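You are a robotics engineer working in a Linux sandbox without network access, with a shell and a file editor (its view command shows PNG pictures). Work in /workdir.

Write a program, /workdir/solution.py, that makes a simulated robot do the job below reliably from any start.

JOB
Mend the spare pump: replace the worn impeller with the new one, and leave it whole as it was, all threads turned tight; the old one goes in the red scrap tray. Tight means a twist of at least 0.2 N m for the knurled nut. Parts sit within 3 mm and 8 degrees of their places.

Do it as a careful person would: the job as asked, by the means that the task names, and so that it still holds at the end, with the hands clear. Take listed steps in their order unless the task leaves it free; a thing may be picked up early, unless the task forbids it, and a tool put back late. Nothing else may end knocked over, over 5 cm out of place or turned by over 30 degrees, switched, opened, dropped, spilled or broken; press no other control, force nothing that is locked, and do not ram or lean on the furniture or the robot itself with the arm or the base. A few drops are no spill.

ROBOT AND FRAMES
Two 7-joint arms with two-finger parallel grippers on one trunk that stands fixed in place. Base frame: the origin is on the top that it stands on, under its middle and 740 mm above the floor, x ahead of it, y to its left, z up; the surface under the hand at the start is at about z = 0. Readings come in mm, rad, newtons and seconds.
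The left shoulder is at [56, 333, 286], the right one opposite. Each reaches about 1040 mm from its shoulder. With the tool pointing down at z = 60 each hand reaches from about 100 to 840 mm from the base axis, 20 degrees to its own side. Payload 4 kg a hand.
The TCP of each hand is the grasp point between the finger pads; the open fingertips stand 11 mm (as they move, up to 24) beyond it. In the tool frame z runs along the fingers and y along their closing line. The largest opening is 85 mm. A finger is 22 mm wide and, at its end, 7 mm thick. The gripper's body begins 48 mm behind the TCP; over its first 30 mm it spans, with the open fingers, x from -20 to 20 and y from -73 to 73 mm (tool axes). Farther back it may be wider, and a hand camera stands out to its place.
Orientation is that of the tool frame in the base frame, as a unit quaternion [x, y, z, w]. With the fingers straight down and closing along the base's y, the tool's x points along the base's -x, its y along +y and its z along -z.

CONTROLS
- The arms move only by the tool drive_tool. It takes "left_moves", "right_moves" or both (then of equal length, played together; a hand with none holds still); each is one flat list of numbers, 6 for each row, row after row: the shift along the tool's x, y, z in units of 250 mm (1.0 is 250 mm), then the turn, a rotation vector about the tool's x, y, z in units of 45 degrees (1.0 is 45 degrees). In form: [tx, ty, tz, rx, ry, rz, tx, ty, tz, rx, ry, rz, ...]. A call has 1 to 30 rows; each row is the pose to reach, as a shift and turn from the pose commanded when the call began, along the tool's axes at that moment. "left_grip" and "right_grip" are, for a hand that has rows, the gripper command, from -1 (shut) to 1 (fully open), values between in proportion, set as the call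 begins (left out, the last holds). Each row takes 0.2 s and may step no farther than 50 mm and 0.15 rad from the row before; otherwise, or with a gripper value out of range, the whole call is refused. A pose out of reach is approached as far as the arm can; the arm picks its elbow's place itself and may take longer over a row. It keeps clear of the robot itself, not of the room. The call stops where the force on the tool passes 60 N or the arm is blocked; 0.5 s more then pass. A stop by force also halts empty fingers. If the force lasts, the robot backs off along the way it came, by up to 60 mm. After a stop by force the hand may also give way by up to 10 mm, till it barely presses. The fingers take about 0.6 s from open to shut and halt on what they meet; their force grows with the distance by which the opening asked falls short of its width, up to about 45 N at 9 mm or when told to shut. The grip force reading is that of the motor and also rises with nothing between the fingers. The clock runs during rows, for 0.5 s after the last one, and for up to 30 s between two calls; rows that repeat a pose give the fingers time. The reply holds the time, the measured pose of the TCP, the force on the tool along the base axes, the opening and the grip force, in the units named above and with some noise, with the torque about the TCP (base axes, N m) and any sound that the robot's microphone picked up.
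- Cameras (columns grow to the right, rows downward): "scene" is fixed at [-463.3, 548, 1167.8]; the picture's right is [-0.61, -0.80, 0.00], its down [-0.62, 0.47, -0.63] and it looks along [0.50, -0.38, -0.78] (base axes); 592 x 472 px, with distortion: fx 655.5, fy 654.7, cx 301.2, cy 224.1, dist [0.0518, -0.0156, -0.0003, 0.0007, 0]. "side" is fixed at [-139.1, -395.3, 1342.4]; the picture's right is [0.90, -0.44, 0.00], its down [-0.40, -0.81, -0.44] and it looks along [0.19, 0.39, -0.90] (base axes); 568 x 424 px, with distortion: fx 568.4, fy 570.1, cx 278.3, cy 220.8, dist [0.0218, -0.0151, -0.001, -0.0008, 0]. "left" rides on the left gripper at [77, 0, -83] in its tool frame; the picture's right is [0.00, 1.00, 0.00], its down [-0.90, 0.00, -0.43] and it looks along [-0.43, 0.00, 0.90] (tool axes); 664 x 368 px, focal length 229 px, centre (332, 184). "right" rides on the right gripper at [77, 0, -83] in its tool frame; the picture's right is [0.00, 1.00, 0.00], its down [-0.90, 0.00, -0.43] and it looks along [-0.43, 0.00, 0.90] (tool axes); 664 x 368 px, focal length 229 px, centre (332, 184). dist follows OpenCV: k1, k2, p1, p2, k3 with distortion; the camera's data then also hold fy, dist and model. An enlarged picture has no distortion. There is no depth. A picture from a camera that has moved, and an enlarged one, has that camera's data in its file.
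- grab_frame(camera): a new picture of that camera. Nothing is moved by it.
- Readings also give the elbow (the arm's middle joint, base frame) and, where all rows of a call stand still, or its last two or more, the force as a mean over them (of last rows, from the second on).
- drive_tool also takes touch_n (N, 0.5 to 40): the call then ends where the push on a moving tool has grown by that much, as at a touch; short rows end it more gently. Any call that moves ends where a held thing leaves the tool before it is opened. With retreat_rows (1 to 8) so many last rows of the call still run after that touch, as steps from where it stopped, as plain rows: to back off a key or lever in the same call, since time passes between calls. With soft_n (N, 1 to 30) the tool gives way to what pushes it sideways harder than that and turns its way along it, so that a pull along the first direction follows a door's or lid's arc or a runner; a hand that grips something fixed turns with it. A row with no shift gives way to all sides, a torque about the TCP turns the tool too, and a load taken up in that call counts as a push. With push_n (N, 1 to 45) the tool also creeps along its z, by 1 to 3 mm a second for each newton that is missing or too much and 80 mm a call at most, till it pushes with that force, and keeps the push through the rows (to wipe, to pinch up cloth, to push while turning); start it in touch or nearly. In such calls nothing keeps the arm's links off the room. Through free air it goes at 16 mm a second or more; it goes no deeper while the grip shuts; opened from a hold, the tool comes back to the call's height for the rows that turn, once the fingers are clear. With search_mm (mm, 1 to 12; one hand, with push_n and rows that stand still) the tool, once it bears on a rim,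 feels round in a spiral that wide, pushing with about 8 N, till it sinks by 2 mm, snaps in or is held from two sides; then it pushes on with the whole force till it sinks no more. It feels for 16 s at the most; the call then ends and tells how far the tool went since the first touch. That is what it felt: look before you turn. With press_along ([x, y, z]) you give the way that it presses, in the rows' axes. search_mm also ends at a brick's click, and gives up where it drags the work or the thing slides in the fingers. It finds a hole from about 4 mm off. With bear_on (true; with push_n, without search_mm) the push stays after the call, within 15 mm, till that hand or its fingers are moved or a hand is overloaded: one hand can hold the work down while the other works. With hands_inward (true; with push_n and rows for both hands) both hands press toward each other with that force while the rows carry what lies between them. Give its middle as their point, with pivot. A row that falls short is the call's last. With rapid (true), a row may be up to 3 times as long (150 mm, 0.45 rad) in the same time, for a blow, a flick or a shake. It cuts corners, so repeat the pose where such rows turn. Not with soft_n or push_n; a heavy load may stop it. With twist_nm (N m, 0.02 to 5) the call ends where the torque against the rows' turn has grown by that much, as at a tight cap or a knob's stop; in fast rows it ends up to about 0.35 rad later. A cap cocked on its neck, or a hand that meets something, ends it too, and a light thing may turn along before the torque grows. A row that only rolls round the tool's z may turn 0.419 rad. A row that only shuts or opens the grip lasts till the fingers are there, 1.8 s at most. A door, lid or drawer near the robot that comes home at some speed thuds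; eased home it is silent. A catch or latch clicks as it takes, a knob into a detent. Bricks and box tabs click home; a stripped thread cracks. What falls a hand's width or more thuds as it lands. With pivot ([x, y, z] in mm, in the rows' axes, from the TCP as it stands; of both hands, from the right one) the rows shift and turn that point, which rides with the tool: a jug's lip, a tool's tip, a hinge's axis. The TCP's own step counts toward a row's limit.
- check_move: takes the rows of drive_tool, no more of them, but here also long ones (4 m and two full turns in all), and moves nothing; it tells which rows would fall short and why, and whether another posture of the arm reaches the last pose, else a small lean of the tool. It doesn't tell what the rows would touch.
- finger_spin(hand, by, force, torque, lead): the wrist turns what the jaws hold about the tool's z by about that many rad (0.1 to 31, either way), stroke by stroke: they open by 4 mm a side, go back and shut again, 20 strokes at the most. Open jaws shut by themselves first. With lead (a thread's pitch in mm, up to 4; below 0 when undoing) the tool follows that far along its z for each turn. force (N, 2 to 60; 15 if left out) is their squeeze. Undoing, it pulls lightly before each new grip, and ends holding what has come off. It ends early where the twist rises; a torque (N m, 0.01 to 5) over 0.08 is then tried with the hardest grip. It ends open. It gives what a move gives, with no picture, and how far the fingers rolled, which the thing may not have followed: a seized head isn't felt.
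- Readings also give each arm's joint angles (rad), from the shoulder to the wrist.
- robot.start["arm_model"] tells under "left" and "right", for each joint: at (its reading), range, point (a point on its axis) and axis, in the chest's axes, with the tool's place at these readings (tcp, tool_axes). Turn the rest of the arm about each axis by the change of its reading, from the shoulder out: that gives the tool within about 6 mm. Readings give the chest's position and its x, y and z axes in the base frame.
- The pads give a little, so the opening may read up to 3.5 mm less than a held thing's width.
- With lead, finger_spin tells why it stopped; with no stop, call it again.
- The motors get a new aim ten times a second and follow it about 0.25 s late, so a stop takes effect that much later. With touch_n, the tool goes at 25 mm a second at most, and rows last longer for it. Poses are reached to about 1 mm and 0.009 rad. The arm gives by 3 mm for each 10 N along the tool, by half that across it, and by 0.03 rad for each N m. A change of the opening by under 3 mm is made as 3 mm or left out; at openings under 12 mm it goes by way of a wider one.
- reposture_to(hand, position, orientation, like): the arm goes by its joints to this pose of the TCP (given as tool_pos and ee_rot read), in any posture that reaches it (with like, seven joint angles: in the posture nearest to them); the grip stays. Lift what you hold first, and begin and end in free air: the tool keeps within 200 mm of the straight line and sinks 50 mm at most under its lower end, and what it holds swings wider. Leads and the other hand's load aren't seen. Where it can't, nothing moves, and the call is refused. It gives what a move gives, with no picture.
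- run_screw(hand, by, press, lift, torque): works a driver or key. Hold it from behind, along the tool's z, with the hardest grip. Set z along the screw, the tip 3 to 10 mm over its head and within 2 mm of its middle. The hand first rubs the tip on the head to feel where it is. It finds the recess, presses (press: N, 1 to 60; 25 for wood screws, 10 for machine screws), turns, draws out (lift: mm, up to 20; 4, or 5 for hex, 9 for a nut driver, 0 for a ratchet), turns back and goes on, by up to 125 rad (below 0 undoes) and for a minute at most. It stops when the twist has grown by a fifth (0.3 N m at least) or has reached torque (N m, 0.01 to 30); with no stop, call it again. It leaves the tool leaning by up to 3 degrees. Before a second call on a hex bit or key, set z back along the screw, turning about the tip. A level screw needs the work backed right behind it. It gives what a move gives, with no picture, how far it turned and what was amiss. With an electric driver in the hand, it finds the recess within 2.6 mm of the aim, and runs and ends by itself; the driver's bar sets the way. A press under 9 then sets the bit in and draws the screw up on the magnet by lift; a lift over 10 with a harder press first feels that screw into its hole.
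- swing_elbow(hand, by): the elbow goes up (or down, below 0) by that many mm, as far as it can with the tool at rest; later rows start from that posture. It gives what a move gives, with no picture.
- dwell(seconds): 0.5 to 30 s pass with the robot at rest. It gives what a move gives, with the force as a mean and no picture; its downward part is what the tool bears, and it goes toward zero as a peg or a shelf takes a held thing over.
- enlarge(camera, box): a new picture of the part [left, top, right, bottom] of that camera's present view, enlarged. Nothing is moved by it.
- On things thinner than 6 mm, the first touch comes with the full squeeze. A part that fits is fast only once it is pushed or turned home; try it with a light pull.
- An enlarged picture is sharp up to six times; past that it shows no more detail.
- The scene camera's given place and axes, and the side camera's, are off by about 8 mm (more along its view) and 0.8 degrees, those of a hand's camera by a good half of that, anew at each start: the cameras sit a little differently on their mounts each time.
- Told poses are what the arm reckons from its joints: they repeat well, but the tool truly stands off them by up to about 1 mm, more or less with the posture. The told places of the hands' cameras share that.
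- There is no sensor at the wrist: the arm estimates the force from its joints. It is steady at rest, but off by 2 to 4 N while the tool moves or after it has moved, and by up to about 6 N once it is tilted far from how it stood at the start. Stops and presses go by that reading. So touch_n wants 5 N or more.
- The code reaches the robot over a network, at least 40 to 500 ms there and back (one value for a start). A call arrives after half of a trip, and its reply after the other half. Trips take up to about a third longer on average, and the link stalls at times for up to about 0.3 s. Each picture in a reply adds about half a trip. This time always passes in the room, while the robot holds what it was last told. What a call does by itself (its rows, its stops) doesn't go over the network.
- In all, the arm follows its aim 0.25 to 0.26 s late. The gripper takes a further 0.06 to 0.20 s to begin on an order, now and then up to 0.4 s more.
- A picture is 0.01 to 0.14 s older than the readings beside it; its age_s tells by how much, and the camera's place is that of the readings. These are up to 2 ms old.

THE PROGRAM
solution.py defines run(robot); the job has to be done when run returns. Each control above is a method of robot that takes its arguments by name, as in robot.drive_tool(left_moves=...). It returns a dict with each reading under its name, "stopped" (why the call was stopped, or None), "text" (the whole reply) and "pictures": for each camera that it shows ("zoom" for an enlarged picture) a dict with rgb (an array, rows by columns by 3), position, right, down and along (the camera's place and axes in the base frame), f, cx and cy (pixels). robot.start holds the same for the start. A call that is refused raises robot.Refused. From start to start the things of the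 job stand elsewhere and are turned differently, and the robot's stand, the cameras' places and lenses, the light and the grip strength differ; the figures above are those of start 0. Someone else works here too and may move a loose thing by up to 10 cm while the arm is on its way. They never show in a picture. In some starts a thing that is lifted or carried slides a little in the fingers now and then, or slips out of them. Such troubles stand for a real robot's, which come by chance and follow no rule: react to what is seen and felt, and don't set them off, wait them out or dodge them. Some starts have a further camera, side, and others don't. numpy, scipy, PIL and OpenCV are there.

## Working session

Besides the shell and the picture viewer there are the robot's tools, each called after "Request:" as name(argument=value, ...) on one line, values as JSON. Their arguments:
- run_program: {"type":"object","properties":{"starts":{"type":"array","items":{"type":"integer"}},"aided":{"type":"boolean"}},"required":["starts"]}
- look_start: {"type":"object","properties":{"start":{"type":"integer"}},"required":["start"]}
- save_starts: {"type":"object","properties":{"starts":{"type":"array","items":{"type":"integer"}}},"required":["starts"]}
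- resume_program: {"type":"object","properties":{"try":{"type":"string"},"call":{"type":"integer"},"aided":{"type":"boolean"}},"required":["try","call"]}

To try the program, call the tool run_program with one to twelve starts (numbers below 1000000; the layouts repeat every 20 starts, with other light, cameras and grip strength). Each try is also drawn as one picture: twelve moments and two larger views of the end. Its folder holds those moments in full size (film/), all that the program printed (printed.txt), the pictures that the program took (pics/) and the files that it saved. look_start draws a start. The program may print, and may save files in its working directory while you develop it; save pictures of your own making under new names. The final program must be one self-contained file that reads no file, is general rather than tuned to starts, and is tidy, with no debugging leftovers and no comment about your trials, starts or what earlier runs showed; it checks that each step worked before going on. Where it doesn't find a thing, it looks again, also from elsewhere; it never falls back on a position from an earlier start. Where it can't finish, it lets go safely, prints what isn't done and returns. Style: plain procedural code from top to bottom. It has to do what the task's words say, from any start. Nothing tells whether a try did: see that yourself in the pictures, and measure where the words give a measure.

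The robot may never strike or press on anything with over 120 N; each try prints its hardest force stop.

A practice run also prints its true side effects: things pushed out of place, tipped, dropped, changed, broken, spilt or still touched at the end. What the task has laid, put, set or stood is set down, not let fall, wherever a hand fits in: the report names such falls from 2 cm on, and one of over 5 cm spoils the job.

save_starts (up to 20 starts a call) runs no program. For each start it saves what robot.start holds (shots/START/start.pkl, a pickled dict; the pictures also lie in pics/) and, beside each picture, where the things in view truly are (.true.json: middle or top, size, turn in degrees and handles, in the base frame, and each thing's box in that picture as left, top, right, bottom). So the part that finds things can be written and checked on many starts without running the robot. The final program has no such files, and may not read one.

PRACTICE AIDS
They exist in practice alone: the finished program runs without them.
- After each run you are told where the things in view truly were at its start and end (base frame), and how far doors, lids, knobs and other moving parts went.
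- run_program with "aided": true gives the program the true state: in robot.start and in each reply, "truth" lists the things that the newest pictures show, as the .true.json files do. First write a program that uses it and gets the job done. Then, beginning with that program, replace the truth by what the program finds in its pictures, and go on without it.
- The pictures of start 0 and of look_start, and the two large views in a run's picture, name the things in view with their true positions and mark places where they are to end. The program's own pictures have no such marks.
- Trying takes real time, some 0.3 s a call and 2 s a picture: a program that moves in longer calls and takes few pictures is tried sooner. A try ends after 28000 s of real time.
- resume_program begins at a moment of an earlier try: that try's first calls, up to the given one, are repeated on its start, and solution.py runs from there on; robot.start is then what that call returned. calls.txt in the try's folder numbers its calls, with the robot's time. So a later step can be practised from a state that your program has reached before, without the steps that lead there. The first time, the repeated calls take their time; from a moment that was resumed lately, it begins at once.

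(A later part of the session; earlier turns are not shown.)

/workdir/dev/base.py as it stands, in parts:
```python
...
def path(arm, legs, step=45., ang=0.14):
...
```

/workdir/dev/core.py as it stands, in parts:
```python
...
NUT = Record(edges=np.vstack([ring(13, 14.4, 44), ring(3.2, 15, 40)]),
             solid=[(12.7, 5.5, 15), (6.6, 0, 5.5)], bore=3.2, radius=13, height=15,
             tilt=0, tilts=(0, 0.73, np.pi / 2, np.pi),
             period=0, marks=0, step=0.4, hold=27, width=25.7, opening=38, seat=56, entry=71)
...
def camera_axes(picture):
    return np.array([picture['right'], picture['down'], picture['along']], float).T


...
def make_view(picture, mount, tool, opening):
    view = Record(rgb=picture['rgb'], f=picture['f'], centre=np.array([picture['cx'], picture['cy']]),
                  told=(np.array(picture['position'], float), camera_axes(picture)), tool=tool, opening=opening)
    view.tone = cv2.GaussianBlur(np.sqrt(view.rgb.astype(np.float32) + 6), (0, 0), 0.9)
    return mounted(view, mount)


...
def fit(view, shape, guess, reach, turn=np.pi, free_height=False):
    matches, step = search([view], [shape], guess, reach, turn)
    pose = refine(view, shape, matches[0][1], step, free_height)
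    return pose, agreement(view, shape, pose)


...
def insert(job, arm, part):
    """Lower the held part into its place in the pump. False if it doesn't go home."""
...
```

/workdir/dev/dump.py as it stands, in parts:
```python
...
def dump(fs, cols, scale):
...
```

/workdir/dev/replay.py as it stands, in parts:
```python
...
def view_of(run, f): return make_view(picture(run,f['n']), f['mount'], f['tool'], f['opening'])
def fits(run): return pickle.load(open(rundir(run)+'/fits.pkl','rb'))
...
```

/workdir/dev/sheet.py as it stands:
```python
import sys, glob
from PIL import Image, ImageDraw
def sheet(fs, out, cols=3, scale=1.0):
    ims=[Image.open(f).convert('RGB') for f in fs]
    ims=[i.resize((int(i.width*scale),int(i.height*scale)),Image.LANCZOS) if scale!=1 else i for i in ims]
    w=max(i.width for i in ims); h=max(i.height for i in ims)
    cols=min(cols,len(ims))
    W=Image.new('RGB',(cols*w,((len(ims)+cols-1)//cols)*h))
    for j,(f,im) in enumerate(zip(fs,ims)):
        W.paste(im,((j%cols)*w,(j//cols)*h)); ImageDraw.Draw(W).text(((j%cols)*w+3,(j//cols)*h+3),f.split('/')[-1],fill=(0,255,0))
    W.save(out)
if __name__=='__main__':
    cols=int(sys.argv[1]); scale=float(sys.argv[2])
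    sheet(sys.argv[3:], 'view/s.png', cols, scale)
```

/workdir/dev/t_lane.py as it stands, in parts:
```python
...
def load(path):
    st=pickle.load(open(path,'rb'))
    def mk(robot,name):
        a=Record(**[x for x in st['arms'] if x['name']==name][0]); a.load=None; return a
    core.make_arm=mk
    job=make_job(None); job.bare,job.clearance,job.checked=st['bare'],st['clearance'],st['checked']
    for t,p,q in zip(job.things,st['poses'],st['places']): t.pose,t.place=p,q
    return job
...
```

```bash
cd /workdir; awk 'NR>=436{d=$2-p; printf "%s%s:%.1f ", substr($4,1,1),$1,d} {p=$2}' runs/035_start203/calls.txt; echo; echo; awk '{d=$2-p; p=$2; printf "%s", substr($4,1,1)}' runs/035_start203/calls.txt | fold -w 200; echo; awk '{d=$2-p; p=$2; printf "%s", substr($4,1,1)}' runs/036_start203/calls.txt | fold -w 200
```

```text
c436:0.1 d437:0.7 e438:0.0 d439:4.8 e440:0.1 d441:0.8 d442:0.8 d443:1.1 d444:1.2 r445:1.4 r446:2.2 r447:3.8 r448:1.8 r449:1.6 c450:0.0 e451:0.1 d452:1.7 e453:0.1 d454:1.0 d455:0.8 d456:0.8 d457:3.2 d458:1.0 d459:1.0 e460:0.0 r461:2.5 c462:0.0 d463:1.0 e464:0.0 d465:5.1 e466:0.1 d467:1.0 d468:1.3 r469:2.3 c470:0.1 e471:0.0 d472:2.1 e473:0.1 d474:1.0 d475:0.7 d476:0.8 d477:0.7 d478:2.1 d479:0.9 d480:1.0 e481:0.1 d482:2.6 c483:0.0 c484:0.1 d485:2.6 d486:1.1 d487:6.0 d488:1.0 d489:4.2 d490:0.8 d491:1.1 d492:4.2 d493:1.2 d494:4.2 d495:1.2 d496:4.2 d497:1.0 d498:4.3 d499:1.1 d500:4.2 d501:1.6 d502:4.1 d503:1.0 d504:4.2 d505:1.2 d506:4.1 d507:1.2 d508:4.2 d509:1.4 d510:4.2 d511:1.1 d512:4.3 d513:1.0 d514:4.3 d515:1.1 d516:3.8 d517:0.9 d518:1.7 d519:0.7 d520:1.2 d521:1.1 d522:0.8 d523:1.1 d524:1.0 d525:1.2 d526:1.4 d527:0.9 d528:1.4 d529:1.0 d530:0.8 d531:0.8 d532:1.1 d533:0.8 d534:1.2 d535:0.8 d536:0.8 d537:1.1 d538:0.8 d539:1.2 d540:0.8 d541:0.8 d542:1.4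 d543:0.9 e544:0.1 r545:2.2 r546:2.0 c547:0.1 d548:0.7 e549:0.1 d550:5.1 e551:0.1 d552:0.8 d553:0.8 d554:1.1 d555:1.2 r556:1.7 r557:2.0 r558:1.9 c559:0.0 e560:0.1 d561:2.1 e562:0.0 d563:1.0 d564:0.8 d565:0.8 d566:0.7 d567:0.8 d568:1.9 d569:1.1 d570:1.0 e571:0.1 d572:2.6 c573:0.0 c574:0.0 d575:2.6 d576:0.7 d577:1.2 d578:4.3 d579:1.1 d580:4.3 d581:1.1 d582:4.3 d583:1.0 d584:4.2 d585:1.0 d586:4.1 d587:1.0 d588:4.2 d589:0.9 d590:4.3 d591:1.0 d592:4.2 d593:1.1 d594:4.2 d595:1.0 d596:4.2 d597:1.0 d598:4.2 d599:1.0 d600:4.2 d601:1.2 d602:6.6 d603:0.9 d604:4.2 d605:1.2 d606:3.1 d607:1.2 d608:1.4 d609:1.1 d610:0.8 d611:0.8 d612:1.0 d613:0.8 d614:1.1 d615:1.1 d616:0.8 d617:1.1 d618:1.0 d619:1.0 d620:1.0 d621:0.8 d622:1.2 d623:0.9 e624:0.1 r625:3.0 r626:2.3 r627:2.1 r628:2.7 c629:0.1 d630:0.7 e631:0.1 d632:5.0 e633:0.1 d634:1.2 d635:1.2 r636:7.1 r637:3.9 r638:3.9 c639:0.0 e640:0.1 d641:2.2 e642:0.0 d643:1.0 d644:0.8 d645:0.8 d646:0.7 d647:0.8 d648:1.1 e649:0.1 d650:5.0 d651:0.9 e652:0.1 d653:1.2 e654:0.0 d655:1.1 d656:0.7 d657:0.8 d658:0.7 d659:1.8 d660:1.0 d661:0.7 e662:0.1 d663:0.8 d664:2.5 c665:0.1 c666:0.0 d667:2.5 d668:1.2 d669:4.3 d670:1.2 d671:4.2 d672:1.2 d673:4.1 d674:1.0 d675:4.3 d676:1.2 d677:4.2 d678:1.0 d679:4.1 d680:1.2 d681:4.8 d682:1.0 d683:4.3 d684:1.1 d685:4.3 d686:1.0 d687:4.2 d688:1.1 d689:4.2 d690:1.0 d691:4.2 d692:1.1 d693:4.4 d694:0.9 d695:4.2 d696:1.0 d697:4.0 d698:1.0 d699:1.9 d700:0.9 d701:1.2 d702:0.8 d703:0.9 d704:1.1 d705:0.9 d706:0.9 d707:0.8 d708:1.6 d709:1.7 d710:0.9 d711:1.2 d712:0.8 d713:1.6 d714:1.8 d715:0.9 e716:0.1 d717:1.3 r718:2.8 r719:2.0 r720:5.9 

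ddrrddrrrrreeerrrrrerrererererererereredrrrrrrrererererererereredreerererrererrrcdededccdddddddddddddddddddddddddddddddddddddddddddddddddddrceddddrcdededccddddddddddddddddddddddddddddddddddddddddddddd
ddrrrceddddrrrrcdededccddddddddddddddddddddddddddddddddddddddddddddddddddrrrceddddrrrrcdededdrrcededrrrrrceddddrrrrrrcdededdddrceddddrcdededddrcerceddddereerrrrrrrcdededdrrcededddddercdededddrcededddd
ddderrrrcdededrcdedreereereerererercdededdddrrrrrcededdddddercdededdrcededddddddedccddddddddddddddddddddddddddddddddddddddddddddddddddddddddddderrcdededdddrrrcededdddddddedccdddddddddddddddddddddddddd
ddddddddddddddddddddddderrrrcdededdrrrcededdddddeddededddddddeddccdddddddddddddddddddddddddddddddddddddddddddddddddedrrr
ddrrddrrrrreeerrrrrerrererererererereredrrrrrrrererererererereredreerererrererrrcdededccddddddddddddddddddddddddddddddddddddddddddddddddddrceddddrcdededdccddddddddddddddddddddddddddddddddddddddddddddd
drrrceddddrrrrcdededccdddddddddddddddddddddddddddddddddddddddddddddddddrrrceddddrrrcdededdrrceddddrrcdededdrceddddrcdededdrcerceddddereerrrrrrrcdededdrcededdddddercdeddedddddrcededddddercdededdddrcede
ddddddddercdeddedddddrcededddddedccddddddddddddddddddddddddddddddddddddddddddddddddddderrrrrcdededdrrrcededddddedccdddddddddddddddddddddddddddddddddddddddddddddddddddddderrrcdededdrrrcededddddedccdddd
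dddddddddddddddddddddddddddddddddddddddddddddddedrrr
```

```bash
cd /workdir; cat > solution.py <<'E'
def run(robot):
    r = robot.start
    print(r['stopped'], [r[k] for k in ('left_tool_pos', 'left_ft_force', 'left_grip_width')], [(k, str(r[k])[:80]) for k in r if not k.startswith(('left','right','chest')) and k not in ('text','pictures','arm_model','truth','stopped')])
E
ls runs/035_start203/pics | grep -v json | tail -12 | tr '\n' ' '; python dev/sheet.py 3 0.64 runs/035_start203/pics/{688,695,697,704,707,709}_zoom.png
```

```text
615_zoom.png 624_zoom.png 679_zoom.png 686_zoom.png 688_zoom.png 695_zoom.png 697_zoom.png 704_zoom.png 707_zoom.png 709_zoom.png 717_zoom.png 773_zoom.png 
```

View /workdir/view/s.png

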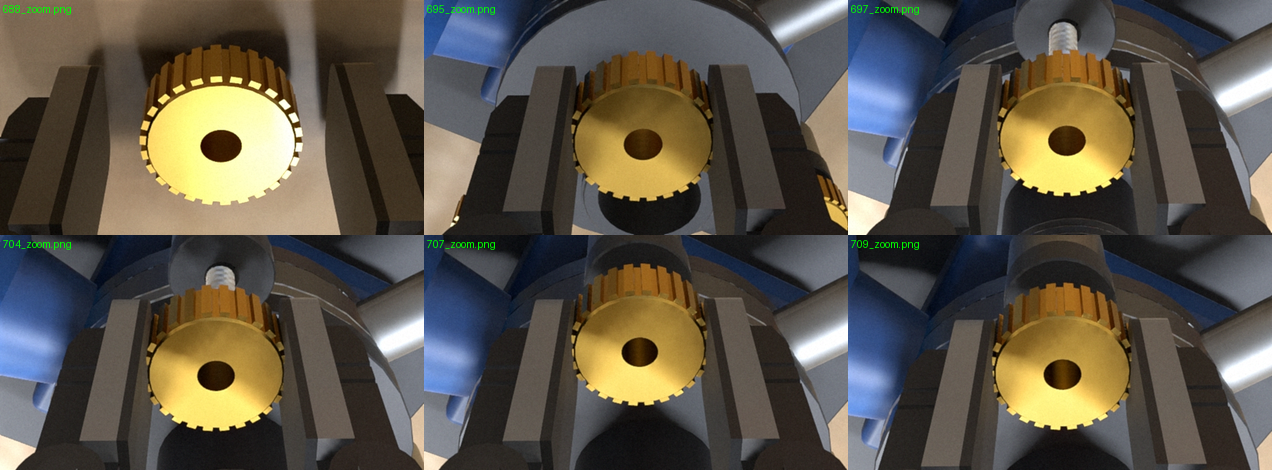

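Request:
resume_program(try="035_start203", call=648)

```text
start 203: the program ran to its end; ended at 1221 s after 0 calls; force stops 0; side effects: pump nut0 is still touched; picture: runs/038_start203/film.png
truly, at the start (base frame, mm): new impeller middle [142.0, 188.0, 13.0], turned 124.0 degrees; wear plate middle [210.0, 50.0, 53.0], turned -90.0 degrees; pump cover middle [200.0, 50.0, 66.0], turned -90.0 degrees; knurled nut middle [237.0, 3.0, 63.0], turned -90.0 degrees; knurled nut middle [237.0, 97.0, 63.0], turned -90.0 degrees; knurled nut middle [156.0, 50.0, 63.0], turned -90.0 degrees; worn impeller middle [210.0, 50.0, 45.0], turned -90.0 degrees; red scrap tray top [190.0, -220.0, 4.0], turned -90.0 degrees; leaflet middle [520.0, -39.0, 133.0], turned -90.0 degrees; parts box middle [560.0, 490.0, 58.0], turned -85.0 degrees; scrap tray middle [190.0, -220.0, 15.0], turned -90.0 degrees; thread tape middle [570.0, -430.0, 8.0], turned -90.0 degrees
truly, at the end (base frame, mm): new impeller middle [210.0, 49.0, 45.0], turned 90.0 degrees; wear plate middle [210.0, 50.0, 53.0], turned -90.0 degrees; pump cover middle [200.0, 50.0, 66.0], turned -90.0 degrees; knurled nut middle [237.0, 6.0, 76.0], turned 40.0 degrees; knurled nut middle [237.0, 97.0, 63.0], turned 4.0 degrees; knurled nut middle [156.0, 50.0, 63.0], turned 0.0 degrees; worn impeller middle [191.0, -223.0, 17.0], turned -105.0 degrees; red scrap tray top [190.0, -220.0, 4.0], turned -90.0 degrees; scrap tray middle [190.0, -220.0, 15.0], turned -90.0 degrees; leaflet middle [520.0, -39.0, 133.0], turned -90.0 degrees
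stopped in row 3 (left hand): the force on the tool changed by as much as was asked; the commanded pose now lies on the row's line, as far along as the tool got [[236.0, 6.5, 95.8], [0.3, 0.8, -0.9], 25.5] [('clock', '1220.6'), ('stopped in row 3 (left hand)', 'the force on the tool changed by as much as was asked; the commanded pose now li')]
```

```bash
cd /workdir; cat > solution.py <<'E'
def run(robot):
    r = robot.start
    print(r['stopped'], [r[k] for k in ('left_tool_pos', 'left_ee_rot', 'left_ft_force', 'left_grip_width', 'left_joint angles')], [(k, str(r[k])[:300]) for k in r if not k.startswith(('left','right','chest', 'stopped')) and k not in ('text','pictures','arm_model','truth','stopped')])
E
grep -n "insert" -A22 runs/036_start203/log.txt | tail -32 | cut -c1-200
```

```text
807- 587 1044.8      fit nut guess [236.0 3.6 72.4 -143.4] -> [233.7 7.8 71.8 -143.4] score 0.66 z err [-3.3 4.8 -5.2 0.0] tilt 1
808- 587 1044.8      fit nut guess [236.0 3.6 67.4 -143.4] -> [233.7 7.8 71.8 -143.4] score 0.66 z err [-3.3 4.8 -5.2 0.0] tilt 1
809- 587 1044.8      fit nut guess [236.0 3.6 77.4 -143.4] -> [236.2 3.5 77.4 -143.4] score 0.59  err [-0.8 0.5 0.4 0.0] tilt 1
810- 587 1044.8     offset [-0.0 0.2 -27.0 98.0]
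811- 588 1045.9     . l drive [ 0.0 -0.2  6.4  0.0] {'touch_n': 10} -> [236.7   3.6  97.2] y118.6 F [ 1.1  0.5 -0.1] T0.19 w25.5 j-0.0/-0.0  
812- 588 1045.9     > lower left [236.4 3.5 62.0 0.0] 70
813- 589 1046.7      . l drive [0.0 0.0 1.0 0.0] {'touch_n': 10} -> [236.5   3.9  96.2] y118.6 F [1.3 0.2 0.0] T0.10 w25.5 j-0.0/-0.0  
814- 590 1048.3      . l drive [ 0.0  0.0 13.0  0.0] {'touch_n': 6} -> [236.3   3.9  88.4] y118.6 F [1.6 1.3 0.8] T0.18 w25.2 j-0.0/-0.0 stopped in row 6 (left hand): the force on the tool changed by 
815- 590 1048.3     < lower 61.40004845993734
816: 590 1048.3    < insert True
817- 591 1049.3    . l drive [0.0 0.0 0.0 0.0] {'left_grip': -0.11} -> [236.3   3.8  88.5] y118.6 F [ 1.0  1.2 -0.1] T0.11 w38.1 j-0.0/-0.0  
818- 592 1050.2    . l drive [ -0.1   0.2 -49.6  -0.0]  -> [237.0   3.9 137.9] y118.6 F [ 0.5 -0.5 -2.0] T0.19 w38.1 j-0.0/-0.0  
819- 593 1050.2    fit nut guess [236.1 3.8 61.4 -143.4] -> [236.8 2.7 63.5 -143.4] score 0.64 z err [-0.2 -0.3 1.5 0.0] tilt 0
820- 593 1050.2   < put_in left
821- 593 1050.2   > screw_down left knurled nut
822- 594 1052.9    . l drive [ 0.4  0.1 49.0  0.0] {'touch_n': 10} -> [236.7   3.9  89.3] y118.6 F [ 0.3  0.3 -0.1] T0.21 w38.1 j-0.0/-0.0  
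823- 597 1055.5    . l drive [   0.0    0.0   -0.0 -143.2]  -> [236.6   3.2  88.5] y-98.2 F [ 0.9  0.6 -1.6] T0.35 w38.1 j0.9/-1.8  
824- 598 1056.7    . l drive [0.0 0.0 0.0 0.0] {'left_grip': -1.0} -> [236.8   3.3  89.6] y-98.3 F [ 1.3  0.5 -0.8] T0.23 w25.5 j0.9/-1.8  
825- 599 1061.0    . l drive [  0.0   0.0   0.8 286.5] {'twist_nm': 0.45} -> [236.3   3.0  88.8] y-25.1 F [-1.8 -1.3 -0.6] T0.00 w25.2 j-1.3/1.5  
826- 600 1061.9    . l drive [0.0 0.0 0.0 0.0] {'left_grip': -0.11} -> [237.2   3.4  87.8] y-25.1 F [ 0.8 -0.5 -0.7] T0.12 w38.4 j-1.3/1.5  
827- 601 1066.2    . l drive [   0.0    0.0   -0.0 -286.5]  -> [236.6   2.5  88.4] y-98.1 F [0.6 0.5 0.1] T0.23 w38.4 j1.2/-1.6  
828- 602 1066.9    . l drive [ 1.0 -0.3  0.2 -0.0] {'touch_n': 10} -> [236.9   4.2  88.0] y-98.3 F [ 1.0  0.6 -0.5] T0.24 w38.4 j1.2/-1.6  
829- 603 1067.7    . l drive [-0.7 -0.4 -0.2  0.0] {'touch_n': 10} -> [236.8   4.1  88.1] y-98.3 F [ 1.0  0.6 -0.5] T0.24 w38.4 j1.2/-1.6  
830- 604 1068.8    . l drive [0.0 0.0 0.0 0.0] {'left_grip': -1.0} -> [237.0   4.1  88.1] y-98.3 F [ 2.8  1.7 -0.5] T0.26 w26.1 j1.2/-1.6  
831- 605 1073.2    . l drive [  0.0   0.0   0.8 286.5] {'twist_nm': 0.45} -> [235.6   3.4  87.6] y-25.3 F [-2.5 -1.3 -2.0] T0.09 w26.1 j-1.2/1.5  
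832- 606 1074.3    . l drive [0.0 0.0 0.0 0.0] {'left_grip': -0.11} -> [236.7   3.7  87.5] y-24.8 F [ 0.4 -0.5 -2.0] T0.07 w37.5 j-1.1/1.5  
833- 607 1078.6    . l drive [   0.0    0.0   -0.0 -286.5]  -> [236.8   3.3  87.9] y-98.2 F [1.5 0.2 0.2] T0.10 w37.5 j1.1/-1.6  
834- 608 1079.7    . l drive [0.0 0.0 0.0 0.0] {'left_grip': -1.0} -> [237.0   3.3  87.7] y-98.4 F [2.4 0.1 0.0] T0.06 w25.2 j1.1/-1.6  
835- 609 1085.5    . l drive [  0.0   0.0   0.8 286.5] {'twist_nm': 0.45} -> [236.2   3.1  87.3] y-25.1 F [ 1.5 -1.7 -0.7] T0.16 w25.2 j-1.2/1.5  
836- 610 1086.7    . l drive [0.0 0.0 0.0 0.0] {'left_grip': -0.11} -> [236.1   3.9  87.1] y-25.0 F [ 0.6  0.3 -1.3] T0.23 w38.4 j-1.2/1.6  
837- 611 1090.9    . l drive [   0.0    0.0   -0.0 -286.5]  -> [235.9   3.3  86.8] y-98.1 F [ 0.9 -0.4 -2.0] T0.29 w38.1 j1.1/-1.6  
838- 612 1092.0    . l drive [0.0 0.0 0.0 0.0] {'left_grip': -1.0} -> [236.6   3.3  86.7] y-98.1 F [ 2.7 -0.5 -1.8] T0.15 w26.1 j1.1/-1.6  
```

Request:
resume_program(try="035_start203", call=650)

```text
start 203: the program ran to its end; ended at 1224 s after 0 calls; force stops 0; side effects: pump nut0 is still touched; picture: runs/039_start203/film.png
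truly, at the start (base frame, mm): new impeller middle [142.0, 188.0, 13.0], turned 124.0 degrees; wear plate middle [210.0, 50.0, 53.0], turned -90.0 degrees; pump cover middle [200.0, 50.0, 66.0], turned -90.0 degrees; knurled nut middle [237.0, 3.0, 63.0], turned -90.0 degrees; knurled nut middle [237.0, 97.0, 63.0], turned -90.0 degrees; knurled nut middle [156.0, 50.0, 63.0], turned -90.0 degrees; worn impeller middle [210.0, 50.0, 45.0], turned -90.0 degrees; red scrap tray top [190.0, -220.0, 4.0], turned -90.0 degrees; leaflet middle [520.0, -39.0, 133.0], turned -90.0 degrees; parts box middle [560.0, 490.0, 58.0], turned -85.0 degrees; scrap tray middle [190.0, -220.0, 15.0], turned -90.0 degrees; thread tape middle [570.0, -430.0, 8.0], turned -90.0 degrees
truly, at the end (base frame, mm): new impeller middle [210.0, 49.0, 45.0], turned 90.0 degrees; wear plate middle [210.0, 50.0, 53.0], turned -90.0 degrees; pump cover middle [200.0, 50.0, 66.0], turned -90.0 degrees; knurled nut middle [237.0, 3.0, 69.0], turned 40.0 degrees; knurled nut middle [237.0, 97.0, 63.0], turned 4.0 degrees; knurled nut middle [156.0, 50.0, 63.0], turned 0.0 degrees; worn impeller middle [191.0, -223.0, 17.0], turned -105.0 degrees; red scrap tray top [190.0, -220.0, 4.0], turned -90.0 degrees; scrap tray middle [190.0, -220.0, 15.0], turned -90.0 degrees; leaflet middle [520.0, -39.0, 133.0], turned -90.0 degrees
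stopped in row 3 (left hand): it sank and bears again, or is held from two sides; the commanded pose is now the measured one [[236.2, 4.1, 88.5], [0.858, -0.514, 0.002, 0.003], [0.9, -0.2, -0.4], 25.2, [1.033, 0.482, -0.047, 2.072, 0.033, 0.583, -0.024]] [('clock', '1224.1'), ('the left tool went since the first touch', '[0.2, -2.4, -7.3]')]
```

Request:
resume_program(try="035_start203", call=715)

```text
start 203: the program ran to its end; ended at 1349 s after 0 calls; force stops 0; side effects: none; picture: runs/040_start203/film.png
truly, at the start (base frame, mm): new impeller middle [142.0, 188.0, 13.0], turned 124.0 degrees; wear plate middle [210.0, 50.0, 53.0], turned -90.0 degrees; pump cover middle [200.0, 50.0, 66.0], turned -90.0 degrees; knurled nut middle [237.0, 3.0, 63.0], turned -90.0 degrees; knurled nut middle [237.0, 97.0, 63.0], turned -90.0 degrees; knurled nut middle [156.0, 50.0, 63.0], turned -90.0 degrees; worn impeller middle [210.0, 50.0, 45.0], turned -90.0 degrees; red scrap tray top [190.0, -220.0, 4.0], turned -90.0 degrees; leaflet middle [520.0, -39.0, 133.0], turned -90.0 degrees; parts box middle [560.0, 490.0, 58.0], turned -85.0 degrees; scrap tray middle [190.0, -220.0, 15.0], turned -90.0 degrees; thread tape middle [570.0, -430.0, 8.0], turned -90.0 degrees
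truly, at the end (base frame, mm): new impeller middle [210.0, 49.0, 45.0], turned 90.0 degrees; wear plate middle [210.0, 50.0, 53.0], turned -90.0 degrees; pump cover middle [200.0, 50.0, 66.0], turned -90.0 degrees; knurled nut middle [250.0, 41.0, 63.0], turned -88.0 degrees; knurled nut middle [237.0, 97.0, 63.0], turned 4.0 degrees; knurled nut middle [156.0, 50.0, 63.0], turned 0.0 degrees; worn impeller middle [191.0, -223.0, 17.0], turned -105.0 degrees; red scrap tray top [190.0, -220.0, 4.0], turned -90.0 degrees; scrap tray middle [190.0, -220.0, 15.0], turned -90.0 degrees; leaflet middle [520.0, -39.0, 133.0], turned -90.0 degrees
None [[233.3, 4.4, 171.2], [0.931, 0.365, 0.022, -0.005], [0.5, 0.7, -2.2], 38.1, [0.435, 1.456, -2.105, 1.937, 1.25, 2.061, 3.056]] [('clock', '1349.3')]
```

Request:
resume_program(try="035_start203", call=699)

```text
start 203: the program ran to its end; ended at 1331 s after 0 calls; force stops 0; side effects: none; picture: runs/041_start203/film.png
truly, at the start (base frame, mm): new impeller middle [142.0, 188.0, 13.0], turned 124.0 degrees; wear plate middle [210.0, 50.0, 53.0], turned -90.0 degrees; pump cover middle [200.0, 50.0, 66.0], turned -90.0 degrees; knurled nut middle [237.0, 3.0, 63.0], turned -90.0 degrees; knurled nut middle [237.0, 97.0, 63.0], turned -90.0 degrees; knurled nut middle [156.0, 50.0, 63.0], turned -90.0 degrees; worn impeller middle [210.0, 50.0, 45.0], turned -90.0 degrees; red scrap tray top [190.0, -220.0, 4.0], turned -90.0 degrees; leaflet middle [520.0, -39.0, 133.0], turned -90.0 degrees; parts box middle [560.0, 490.0, 58.0], turned -85.0 degrees; scrap tray middle [190.0, -220.0, 15.0], turned -90.0 degrees; thread tape middle [570.0, -430.0, 8.0], turned -90.0 degrees
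truly, at the end (base frame, mm): new impeller middle [210.0, 49.0, 45.0], turned 90.0 degrees; wear plate middle [210.0, 50.0, 53.0], turned -90.0 degrees; pump cover middle [200.0, 50.0, 66.0], turned -90.0 degrees; knurled nut middle [250.0, 41.0, 63.0], turned -88.0 degrees; knurled nut middle [237.0, 97.0, 63.0], turned 4.0 degrees; knurled nut middle [156.0, 50.0, 63.0], turned 0.0 degrees; worn impeller middle [191.0, -223.0, 17.0], turned -105.0 degrees; red scrap tray top [190.0, -220.0, 4.0], turned -90.0 degrees; scrap tray middle [190.0, -220.0, 15.0], turned -90.0 degrees; leaflet middle [520.0, -39.0, 133.0], turned -90.0 degrees
None [[236.5, 3.8, 133.6], [-0.683, 0.73, -0.006, 0.018], [0.9, 0.8, -1.9], 38.1, [1.051, 0.389, -0.068, 2.014, 0.094, 0.738, 0.456]] [('clock', '1331.0')]
```

Request:
resume_program(try="035_start203", call=708)

```text
start 203: the program ran to its end; ended at 1341 s after 0 calls; force stops 0; side effects: none; picture: runs/042_start203/film.png
truly, at the start (base frame, mm): new impeller middle [142.0, 188.0, 13.0], turned 124.0 degrees; wear plate middle [210.0, 50.0, 53.0], turned -90.0 degrees; pump cover middle [200.0, 50.0, 66.0], turned -90.0 degrees; knurled nut middle [237.0, 3.0, 63.0], turned -90.0 degrees; knurled nut middle [237.0, 97.0, 63.0], turned -90.0 degrees; knurled nut middle [156.0, 50.0, 63.0], turned -90.0 degrees; worn impeller middle [210.0, 50.0, 45.0], turned -90.0 degrees; red scrap tray top [190.0, -220.0, 4.0], turned -90.0 degrees; leaflet middle [520.0, -39.0, 133.0], turned -90.0 degrees; parts box middle [560.0, 490.0, 58.0], turned -85.0 degrees; scrap tray middle [190.0, -220.0, 15.0], turned -90.0 degrees; thread tape middle [570.0, -430.0, 8.0], turned -90.0 degrees
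truly, at the end (base frame, mm): new impeller middle [210.0, 49.0, 45.0], turned 90.0 degrees; wear plate middle [210.0, 50.0, 53.0], turned -90.0 degrees; pump cover middle [200.0, 50.0, 66.0], turned -90.0 degrees; knurled nut middle [250.0, 41.0, 63.0], turned -88.0 degrees; knurled nut middle [237.0, 97.0, 63.0], turned 4.0 degrees; knurled nut middle [156.0, 50.0, 63.0], turned 0.0 degrees; worn impeller middle [191.0, -223.0, 17.0], turned -105.0 degrees; red scrap tray top [190.0, -220.0, 4.0], turned -90.0 degrees; scrap tray middle [190.0, -220.0, 15.0], turned -90.0 degrees; leaflet middle [520.0, -39.0, 133.0], turned -90.0 degrees
None [[236.3, 5.1, 134.3], [0.576, 0.817, 0.02, 0.004], [1.0, 0.7, -1.6], 0.0, [0.291, 1.203, -1.719, 1.981, 1.182, 1.593, 2.073]] [('clock', '1341.2')]
```

```bash
cd /workdir; python - <<'E'
import json,glob,numpy as np
np.set_printoptions(precision=1,suppress=True)
for n in (601,603,613,615,624,679,686,688,695,697,704,707,709,717,773):
    d=json.load(open(f'runs/035_start203/pics/{n}_zoom.json'))
    if n==601: print(d.keys())
    at=np.array(d['position']); A=np.array([d['right'],d['down'],d['along']]).T
    L=np.array([[0,1,0],[-0.9,0,-0.43],[-0.43,0,0.9]]).T; L=L/np.linalg.norm(L,axis=0)
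    R=A@L.T
    p=at-R@np.array([77,0,-83])
    print(n,p,'yaw %.1f'%np.degrees(np.arctan2(-R[0,1],R[1,1])),'z',(R[:,2]*57.3))
E
```

```text
dict_keys(['position', 'right', 'down', 'along', 'f', 'cx', 'cy', 'age_s'])
601 [359.8 348.7 138.4] yaw -176.5 z [  0.3  -0.1 -57.3]
603 [358.8 348.4  27.6] yaw -176.5 z [  0.2  -0.1 -57.3]
613 [154.8  51.3 138.5] yaw 108.8 z [ -0.1   0.1 -57.3]
615 [154.6  51.6 104.5] yaw 108.8 z [ -0.1   0.1 -57.3]
624 [155.5  51.4 139.4] yaw 108.9 z [  0.1  -0.3 -57.3]
679 [155.1  51.2 139.1] yaw 113.1 z [ -0.1  -0.4 -57.3]
686 [423.5 296.8 138.9] yaw 174.7 z [ -0.1  -0.1 -57.3]
688 [422.4 296.7  27. ] yaw 174.7 z [ -0.2  -0.1 -57.3]
695 [236.4   4.5 138.5] yaw 118.6 z [ -0.1   0.  -57.3]
697 [235.    6.  101.8] yaw 118.6 z [ -0.1   0.  -57.3]
704 [235.7   7.6  96.4] yaw 118.6 z [ -0.1   0.  -57.3]
707 [235.6   5.9  94. ] yaw 118.7 z [ -1.   -0.6 -57.3]
709 [235.4   6.1  94.1] yaw 118.7 z [ -1.   -0.6 -57.3]
717 [235.4   6.9 139.7] yaw 118.7 z [ -0.1  -0.4 -57.3]
773 [236.1   4.1 139.4] yaw 138.1 z [ -0.1  -0.3 -57.3]
```

```bash
cd /workdir; cat > dev/t_203.py <<'E'
import sys,json,glob,pickle,numpy as np
sys.path.insert(0,'dev')
from core import *
from PIL import Image
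np.set_printoptions(precision=1,suppress=True)
st=pickle.load(open(sorted(glob.glob('runs/036_start203/state_*_end.pkl'))[-1],'rb'))
a=[x for x in st['arms'] if x['name']=='left'][0]
lens=a['lens']
for n in (613,615,695,697,704,707,709):
    d=json.load(open(f'runs/035_start203/pics/{n}_zoom.json')); d['rgb']=np.array(Image.open(f'runs/035_start203/pics/{n}_zoom.png').convert('RGB'))
    R=camera_axes(d)@lens.axes.T; p=np.array(d['position'])-R@lens.at
    v=make_view(d,a['mount'],(p,R),25.5)
    guess=np.array([*(p-[0,0,27]),0])
    out=[]
    for slide in (0,5,10):
        q,s=fit(v,NUT,guess-[0,0,slide,0],8,0.25,free_height=True); out.append('%s %.2f'%((q-guess)[:3],s))
    q,s=fit(v,NUT,guess,8,0.25); out.append('fixed %s %.2f'%((q-guess)[:3],s))
    print(n,p,' | '.join(out))
E
python dev/t_203.py
```

```text
613 [155.5  51.8 137.9] [ 0.1 -2.8  1.7] 0.73 | [-2.   2.7 -4.9] 0.62 | [-3.   6.  -8.6] 0.59 | fixed [-0.4 -1.5  0. ] 0.66
615 [155.3  52.1 103.8] [ 0.  -2.6  1.6] 0.73 | [-2.1  2.7 -5. ] 0.59 | [-3.   6.  -8.5] 0.65 | fixed [-0.4 -1.5  0. ] 0.66
695 [236.9   5.2 137.9] [ 1.3 -4.2  4.1] 0.66 | [-2.3  1.9 -3.9] 0.58 | [-2.4  2.  -4. ] 0.59 | fixed [-0.3 -1.3  0. ] 0.62
697 [235.6   6.6 101.2] [ 1.2 -4.   3.9] 0.68 | [-2.3  2.  -3.9] 0.62 | [-2.3  2.  -4. ] 0.62 | fixed [-0.3 -1.3  0. ] 0.60
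704 [236.2   8.2  95.8] [ 0.9 -3.5  3.2] 0.69 | [-2.2  1.9 -3.8] 0.63 | [-2.2  1.9 -3.8] 0.61 | fixed [-0.4 -1.   0. ] 0.61
707 [236.1   6.5  93.4] [ 0.8 -3.8 -2.9] 0.67 | [ 0.7 -3.8 -2.9] 0.67 | [ -2.5   1.1 -10.2] 0.68 | fixed [ 1.9 -5.8 -0. ] 0.65
709 [236.    6.7  93.4] [ 0.8 -3.9 -2.8] 0.67 | [ 0.7 -3.9 -2.9] 0.67 | [-2.3  1.  -9.9] 0.64 | fixed [ 1.9 -5.8 -0. ] 0.67
```

```bash
cd /workdir; cat dev/t_slide.py | head -40; cat > dev/t_slide2.py <<'E'
import sys,glob,pickle,numpy as np,collections
sys.path.insert(0,'dev')
from core import *
np.set_printoptions(precision=1,suppress=True,linewidth=200)
rows=collections.defaultdict(list)
for d in sorted(glob.glob('runs/0[23]*')):
    try: F=pickle.load(open(d+'/fits.pkl','rb'))
    except Exception: continue
    seen=set()
    for f in F:
        if not f['held'] or not f['truth'] or f['n'] in seen or not f['free']: continue
        seen.add(f['n'])
        p,R=f['tool']
        if R[2,2]>-0.99 or getattr(f['model'],'tilt',0): continue
        t=f['truth'][0]
        if np.linalg.norm(t[:2]-p[:2])>20: continue
        off=(t[:3]-p)@R; off[2]-=f['model'].hold
        rows[f['shape']].append((d[5:],f['n'],off,(f['pose'][:3]-t[:3])@R,f['truth'][1],f['score']))
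for k,v in rows.items():
    O=np.array([r[2] for r in v]); E=np.array([r[3] for r in v])
    print(k,len(v),'true off med',np.median(O,0),'sd',1.48*np.median(abs(O-np.median(O,0)),0),'free err med',np.median(E,0),'pct z',np.percentile(E[:,2],[1,10,50,90,99]))
    last=None
    for r in v:
        if (abs(r[2]-np.median(O,0))>[2.5,2.5,2.5]).any() and (r[0],r[2].round(-1).tolist())!=last:
            print('   ',r[0],r[1],r[2],'err',r[3],'tilt',r[4],'%.2f'%r[5]); last=(r[0],r[2].round(-1).tolist())
E
python dev/t_slide2.py | cut -c1-170 | head -90
```

```text
from replay import *
from multiprocessing import Pool
def one(run):
    out=[]
    for f in fits(run):
        if f['held'] and f['free']:
            v=view_of(run,f); sh=getattr(core,f['shape'])
            r=[fit(v,sh,f['guess']-[0,0,s,0],8,.25,True) for s in (0,5,10)]
            out.append((f['shape'],run[-2:],f['n'],[round(float(s),2) for _,s in r],[round(float(p[2]-f['guess'][2]),1) for p,_ in r],f['truth'] and round(float(f['truth'][0][2]-f['guess'][2]),1)))
    return out
if __name__=='__main__':
    R=sum(Pool(2).map(one,sorted(glob.glob('/workdir/runs/026_*'))),[])
    print(len(R))
    for r in R:
        k=int(np.argmax(r[3]))
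        if (k and r[3][k]>r[3][0]+0.02 and abs(r[4][k])>2.5) or abs(r[5] or 0)>2.5: print(*r)
NUT 476 true off med [-0.1  0.   0.2] sd [1.  0.4 0.6] free err med [ 0.9 -0.1 -1.6] pct z [-3.  -2.3 -1.6 -0.9  0.1]
    027_start60 189 [ 0.3 -0.4  3.5] err [ 2.9  0.1 -3.1] tilt 2 0.68
    027_start68 999 [0.4 0.3 5. ] err [-1.7  0.5  0.7] tilt 4 0.73
    029_start81 334 [ 0.1 -0.2  4.7] err [ 1.3 -0.3 -2.3] tilt 0 0.66
    031_start110 199 [-1.6  0.1  2.9] err [ 1.4  1.2 -2.2] tilt 0 0.71
    033_start117 282 [-2.9  0.2  0.9] err [ 0.8 -0.1 -1.8] tilt 1 0.71
    033_start119 291 [-1.3 -0.2  3.5] err [-0.2 -0.4 -1.8] tilt 1 0.65
COVER 143 true off med [ 0.1 -0.1  0.6] sd [0.8 0.5 0.5] free err med [-0.2  0.  -0.2] pct z [-2.1 -0.7 -0.2  0.3  0.7]
    034_start149 722 [ 2.8 -0.1  0.4] err [-2.2 -0.3 -0.2] tilt 0 0.71
PLATE 136 true off med [ 0.1 -0.1  0.5] sd [1.1 0.4 0.7] free err med [ 0.5 -0.1 -1. ] pct z [-3.6 -1.7 -1.  -0.4  0.7]
    029_start87 932 [0.5 1.1 4.5] err [-0.1 -0.6 -3.5] tilt 3 0.71
IMPELLER 146 true off med [0.5 0.1 0.3] sd [1.2 0.5 0.5] free err med [ 0.4 -0.1 -1.3] pct z [-3.2 -2.1 -1.3  0.   0.5]
    026_start69 458 [ 1.  -0.4  9.3] err [ 0.7  0.7 -1.5] tilt 0 0.78
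    029_start84 541 [-0.3 -0.3  2.9] err [ 0.  -0.6 -0.8] tilt 2 0.85
    029_start87 902 [0.3 0.6 6.6] err [ 0.4 -1.  -2.1] tilt 0 0.88
    031_start111 355 [-0.1  0.1  7.4] err [ 2.5 -0.1 -3.7] tilt 0 0.52
    033_start116 339 [-2.4 -0.   0.9] err [ 3.2  0.6 -2.2] tilt 0 0.81
    034_start149 1075 [  3.2   3.8 101. ] err [ -10.8    0.9 -101.7] tilt 0 0.35
```

```bash
cd /workdir/dev; cat replay.py; cat > t_slide3.py <<'E'
from replay import *
from multiprocessing import Pool
import pickle
def one(run):
    out=[];seen=set()
    try: F=fits(run)
    except Exception: return out
    for f in F:
        if not f['held'] or not f['truth'] or f['n'] in seen or not f['free']: continue
        seen.add(f['n'])
        p,R=f['tool']; t=f['truth'][0]
        if getattr(f['model'],'tilt',0) or np.linalg.norm(t[:3]-f['guess'][:3])>20: continue
        try: v=view_of(run,f)
        except Exception: continue
        sh=getattr(core,f['shape']); g=f['guess']
        pose,score=fit(v,sh,g,8,.25,True)
        for s in (5,10):
            q=fit(v,sh,g-[0,0,s,0],8,.25,True)
            if q[1]>score+0.15: pose,score=q
        ray=pose[:3]+[0,0,sh.height]-v.at
        z=pose[2]+ray[2]*((g-pose)[:2]@ray[:2])/(ray[:2]@ray[:2])
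        out.append((f['shape'],run.split('/')[-1],f['n'],pose[2]-g[2],z-g[2],t[2]-g[2],score))
    return out
if __name__=='__main__':
    R=sum(Pool(2).map(one,sorted(glob.glob('/workdir/runs/02[6-9]_*')+glob.glob('/workdir/runs/03[0-6]_*')),1),[])
    pickle.dump(R,open('/workdir/dev/slide3.pkl','wb')); print(len(R))
E
time python t_slide3.py; python - <<'E'
import pickle,numpy as np
np.set_printoptions(precision=1,suppress=True,linewidth=200)
R=pickle.load(open('slide3.pkl','rb'))
for k in ('NUT','COVER','PLATE','IMPELLER'):
    A=np.array([r[3:6] for r in R if r[0]==k]); q=abs(A[:,2])<2
    print(k,len(A),'size',np.percentile(A[q,0],[0,1,10,50,90,99,100]),'ray',np.percentile(A[q,1],[0,1,10,50,90,99,100]),'mean',np.percentile(A[q,:2].mean(1),[0,1,50,99,100]))
for r in R:
    if abs(r[5])>=2 or abs((r[3]+r[4])/2-0.6)>2.2 or abs(r[3])>3: print(r[0][:3],r[1],r[2],'size %.1f ray %.1f true %.1f sc %.2f'%r[3:])
E
```

```text
import sys, glob, json, pickle, os; sys.path.insert(0,'/workdir/dev')
import core; from core import *
from vis import show
np.set_printoptions(precision=1, suppress=True, linewidth=200)
def attitudes(s): return [tipped(s,t) for t in s.tilts]
def rundir(r): return r if os.path.isdir(r) else glob.glob('/workdir/runs/'+r)[0]
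def picture(run, n):
    d=rundir(run)
    calls=[int(l.split()[0]) for l in open(d+'/calls.txt') if l.split()[-1]=='enlarge' or 'enlarge' in l]
    files=sorted(glob.glob(d+'/pics/*_zoom.png'),key=lambda f:int(os.path.basename(f).split('_')[0]))
    calls=calls[-len(files):]
    if int(os.path.basename(d.rstrip('/')).split('_')[0])<=16: n-=sum(int(l.split()[0])<n for l in open(d+'/log.txt') if 'REFUSED' in l)
    if 'locate_work' not in open(d+'/log.txt').read(): n+=max(int(l.split()[0]) for l in open(d+'/calls.txt') if l[0].isdigit())-int(open(d+'/printed.txt').read().split('calls ')[-1].split()[0])
    n=max(c for c in calls if c<=n)
    b=files[calls.index(n)][:-4]
    j=json.load(open(b+'.json')); j['rgb']=cv2.imread(b+'.png')[...,::-1].copy()
    return j
def view_of(run, f): return make_view(picture(run,f['n']), f['mount'], f['tool'], f['opening'])
def fits(run): return pickle.load(open(rundir(run)+'/fits.pkl','rb'))
def overlay(v, shape, poses, text='', gamma=.7):
    im=(255*(v.rgb/255.)**gamma).astype(np.uint8).copy()
    for pose,c in zip(poses,((0,255,0),(255,0,255))):
        E=placed(outline(v,shape,pose),pose)[:,:3]
        for p,ok in zip(project(v,E)-.5,visible(v,E)):
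            if np.abs(p).max()<5000: cv2.circle(im,tuple(np.round(p*16).astype(int)),20 if ok else 8,c if ok else (255,0,0),-1,cv2.LINE_AA,4)
    cv2.putText(im,text,(3,16),0,.55,(0,255,255),2); return im
if __name__=='__main__':
    if os.path.exists('/workdir/view/s.png'): os.remove('/workdir/view/s.png')
    ims=[]
    for a in sys.argv[1:]:
        run,ns=a.split(':'); F=fits(run)
        for n in map(int,ns.split(',')):
            fs=[f for f in F if f['n']==n]
            if not fs:
                im=picture(run,n)['rgb']; cv2.putText(im,'%s %d'%(run,n),(3,16),0,.55,(0,255,255),2); ims.append(im); continue
            f=fs[0]; ims.append(overlay(view_of(run,f),f.get('model') or getattr(core,f['shape']),[f['pose']],'%s %d %.2f'%(run,n,f['score'])))
    show(ims,3,'/workdir/view/s.png')
894
NUT 464 size [-0.8 -0.2  0.6  1.4  2.2  2.9  3.3] ray [-3.3 -2.6 -1.1  0.2  1.6  4.1  4.4] mean [-1.6 -0.9  0.8  3.   3.2]
COVER 143 size [-1.9 -0.9 -0.6 -0.1  0.3  0.8  1.3] ray [-3.9 -2.8 -1.2  0.   1.1  2.   2. ] mean [-2.3 -1.5 -0.1  1.1  1.2]
PLATE 136 size [-1.3 -1.2 -0.7  0.8  1.4  1.8  1.9] ray [-1.6 -1.4 -0.6  0.1  1.   1.5  1.8] mean [-0.7 -0.7  0.3  1.6  1.7]
IMPELLER 151 size [-1.7 -1.  -0.   1.2  2.   2.3  3.7] ray [-3.4 -2.6 -0.8 -0.   0.7  1.6  2.6] mean [-2.  -0.9  0.5  1.8  2.2]
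NUT 026_start55 273 size 1.5 ray 4.4 true 0.1 sc 0.71
IMP 026_start69 458 size -7.8 ray -9.4 true -9.3 sc 0.78
NUT 027_start61 544 size 0.6 ray -0.6 true -2.0 sc 0.63
NUT 027_start68 988 size 3.3 ray 1.2 true 0.8 sc 0.72
NUT 027_start68 990 size -0.6 ray -0.1 true -4.0 sc 0.73
NUT 027_start68 996 size -1.9 ray -1.3 true -2.9 sc 0.67
NUT 027_start68 999 size -8.1 ray -2.8 true -7.4 sc 0.73
NUT 027_start68 1001 size 0.9 ray 1.6 true 2.4 sc 0.74
NUT 027_start68 1008 size 1.0 ray -0.6 true 2.6 sc 0.65
NUT 028_start84 138 size -0.2 ray -3.0 true -0.5 sc 0.62
NUT 029_start80 131 size 1.7 ray 4.2 true 0.1 sc 0.73
NUT 029_start81 334 size -2.4 ray -4.3 true -4.7 sc 0.66
NUT 029_start81 337 size -3.1 ray 0.3 true -4.7 sc 0.70
IMP 029_start82 557 size -0.0 ray -0.3 true -2.3 sc 0.72
PLA 029_start82 580 size -1.2 ray -1.0 true -2.7 sc 0.65
NUT 029_start83 213 size -0.8 ray -3.7 true -2.0 sc 0.66
IMP 029_start84 541 size -1.4 ray -1.0 true -2.2 sc 0.85
IMP 029_start87 902 size -4.8 ray -6.3 true -6.9 sc 0.88
PLA 029_start87 932 size -0.9 ray -0.3 true -4.4 sc 0.71
COV 029_start87 949 size 0.0 ray 0.2 true -2.0 sc 0.65
IMP 029_start89 481 size 3.7 ray 0.8 true 1.8 sc 0.77
PLA 029_start89 563 size 1.7 ray -0.0 true -2.5 sc 0.65
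NUT 031_start104 203 size 2.2 ray 4.0 true 0.5 sc 0.74
NUT 031_start104 612 size 3.1 ray 0.6 true 1.0 sc 0.70
NUT 031_start110 133 size 3.1 ray 2.8 true 0.3 sc 0.69
NUT 031_start110 136 size -0.8 ray -0.1 true -2.5 sc 0.70
NUT 031_start110 199 size -0.7 ray -0.4 true -2.9 sc 0.71
NUT 031_start110 202 size -1.1 ray -0.7 true -2.8 sc 0.72
NUT 031_start110 580 size -1.3 ray -0.4 true -2.3 sc 0.67
IMP 031_start111 355 size -3.5 ray -7.0 true -7.2 sc 0.52
IMP 031_start111 358 size -1.4 ray -0.3 true -2.9 sc 0.65
PLA 031_start111 439 size -0.0 ray -2.2 true -2.2 sc 0.83
PLA 031_start111 441 size 0.1 ray -0.3 true -2.4 sc 0.78
NUT 031_start112 221 size -0.8 ray -3.1 true -2.1 sc 0.61
PLA 031_start112 320 size -1.8 ray -2.7 true -2.8 sc 0.81
PLA 031_start112 323 size -1.5 ray -0.6 true -2.6 sc 0.70
PLA 031_start114 431 size -0.5 ray -0.5 true -2.3 sc 0.82
COV 033_start116 412 size -0.7 ray -3.9 true -1.2 sc 0.75
NUT 033_start118 203 size 2.2 ray 3.9 true 0.4 sc 0.71
NUT 033_start119 220 size -0.4 ray 3.1 true -2.0 sc 0.60
NUT 033_start119 291 size -1.7 ray 0.4 true -3.5 sc 0.65
NUT 033_start119 294 size -1.7 ray -0.1 true -3.4 sc 0.67
NUT 033_start124 273 size 2.2 ray 3.9 true -0.3 sc 0.74
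IMP 033_start125 346 size -0.6 ray -3.4 true -0.5 sc 0.80
NUT 033_start126 291 size 2.6 ray 3.9 true 1.0 sc 0.67
NUT 034_start142 434 size 1.5 ray 4.3 true 0.1 sc 0.73
real	1m4.776s
user	2m1.388s
sys	0m1.278s
```

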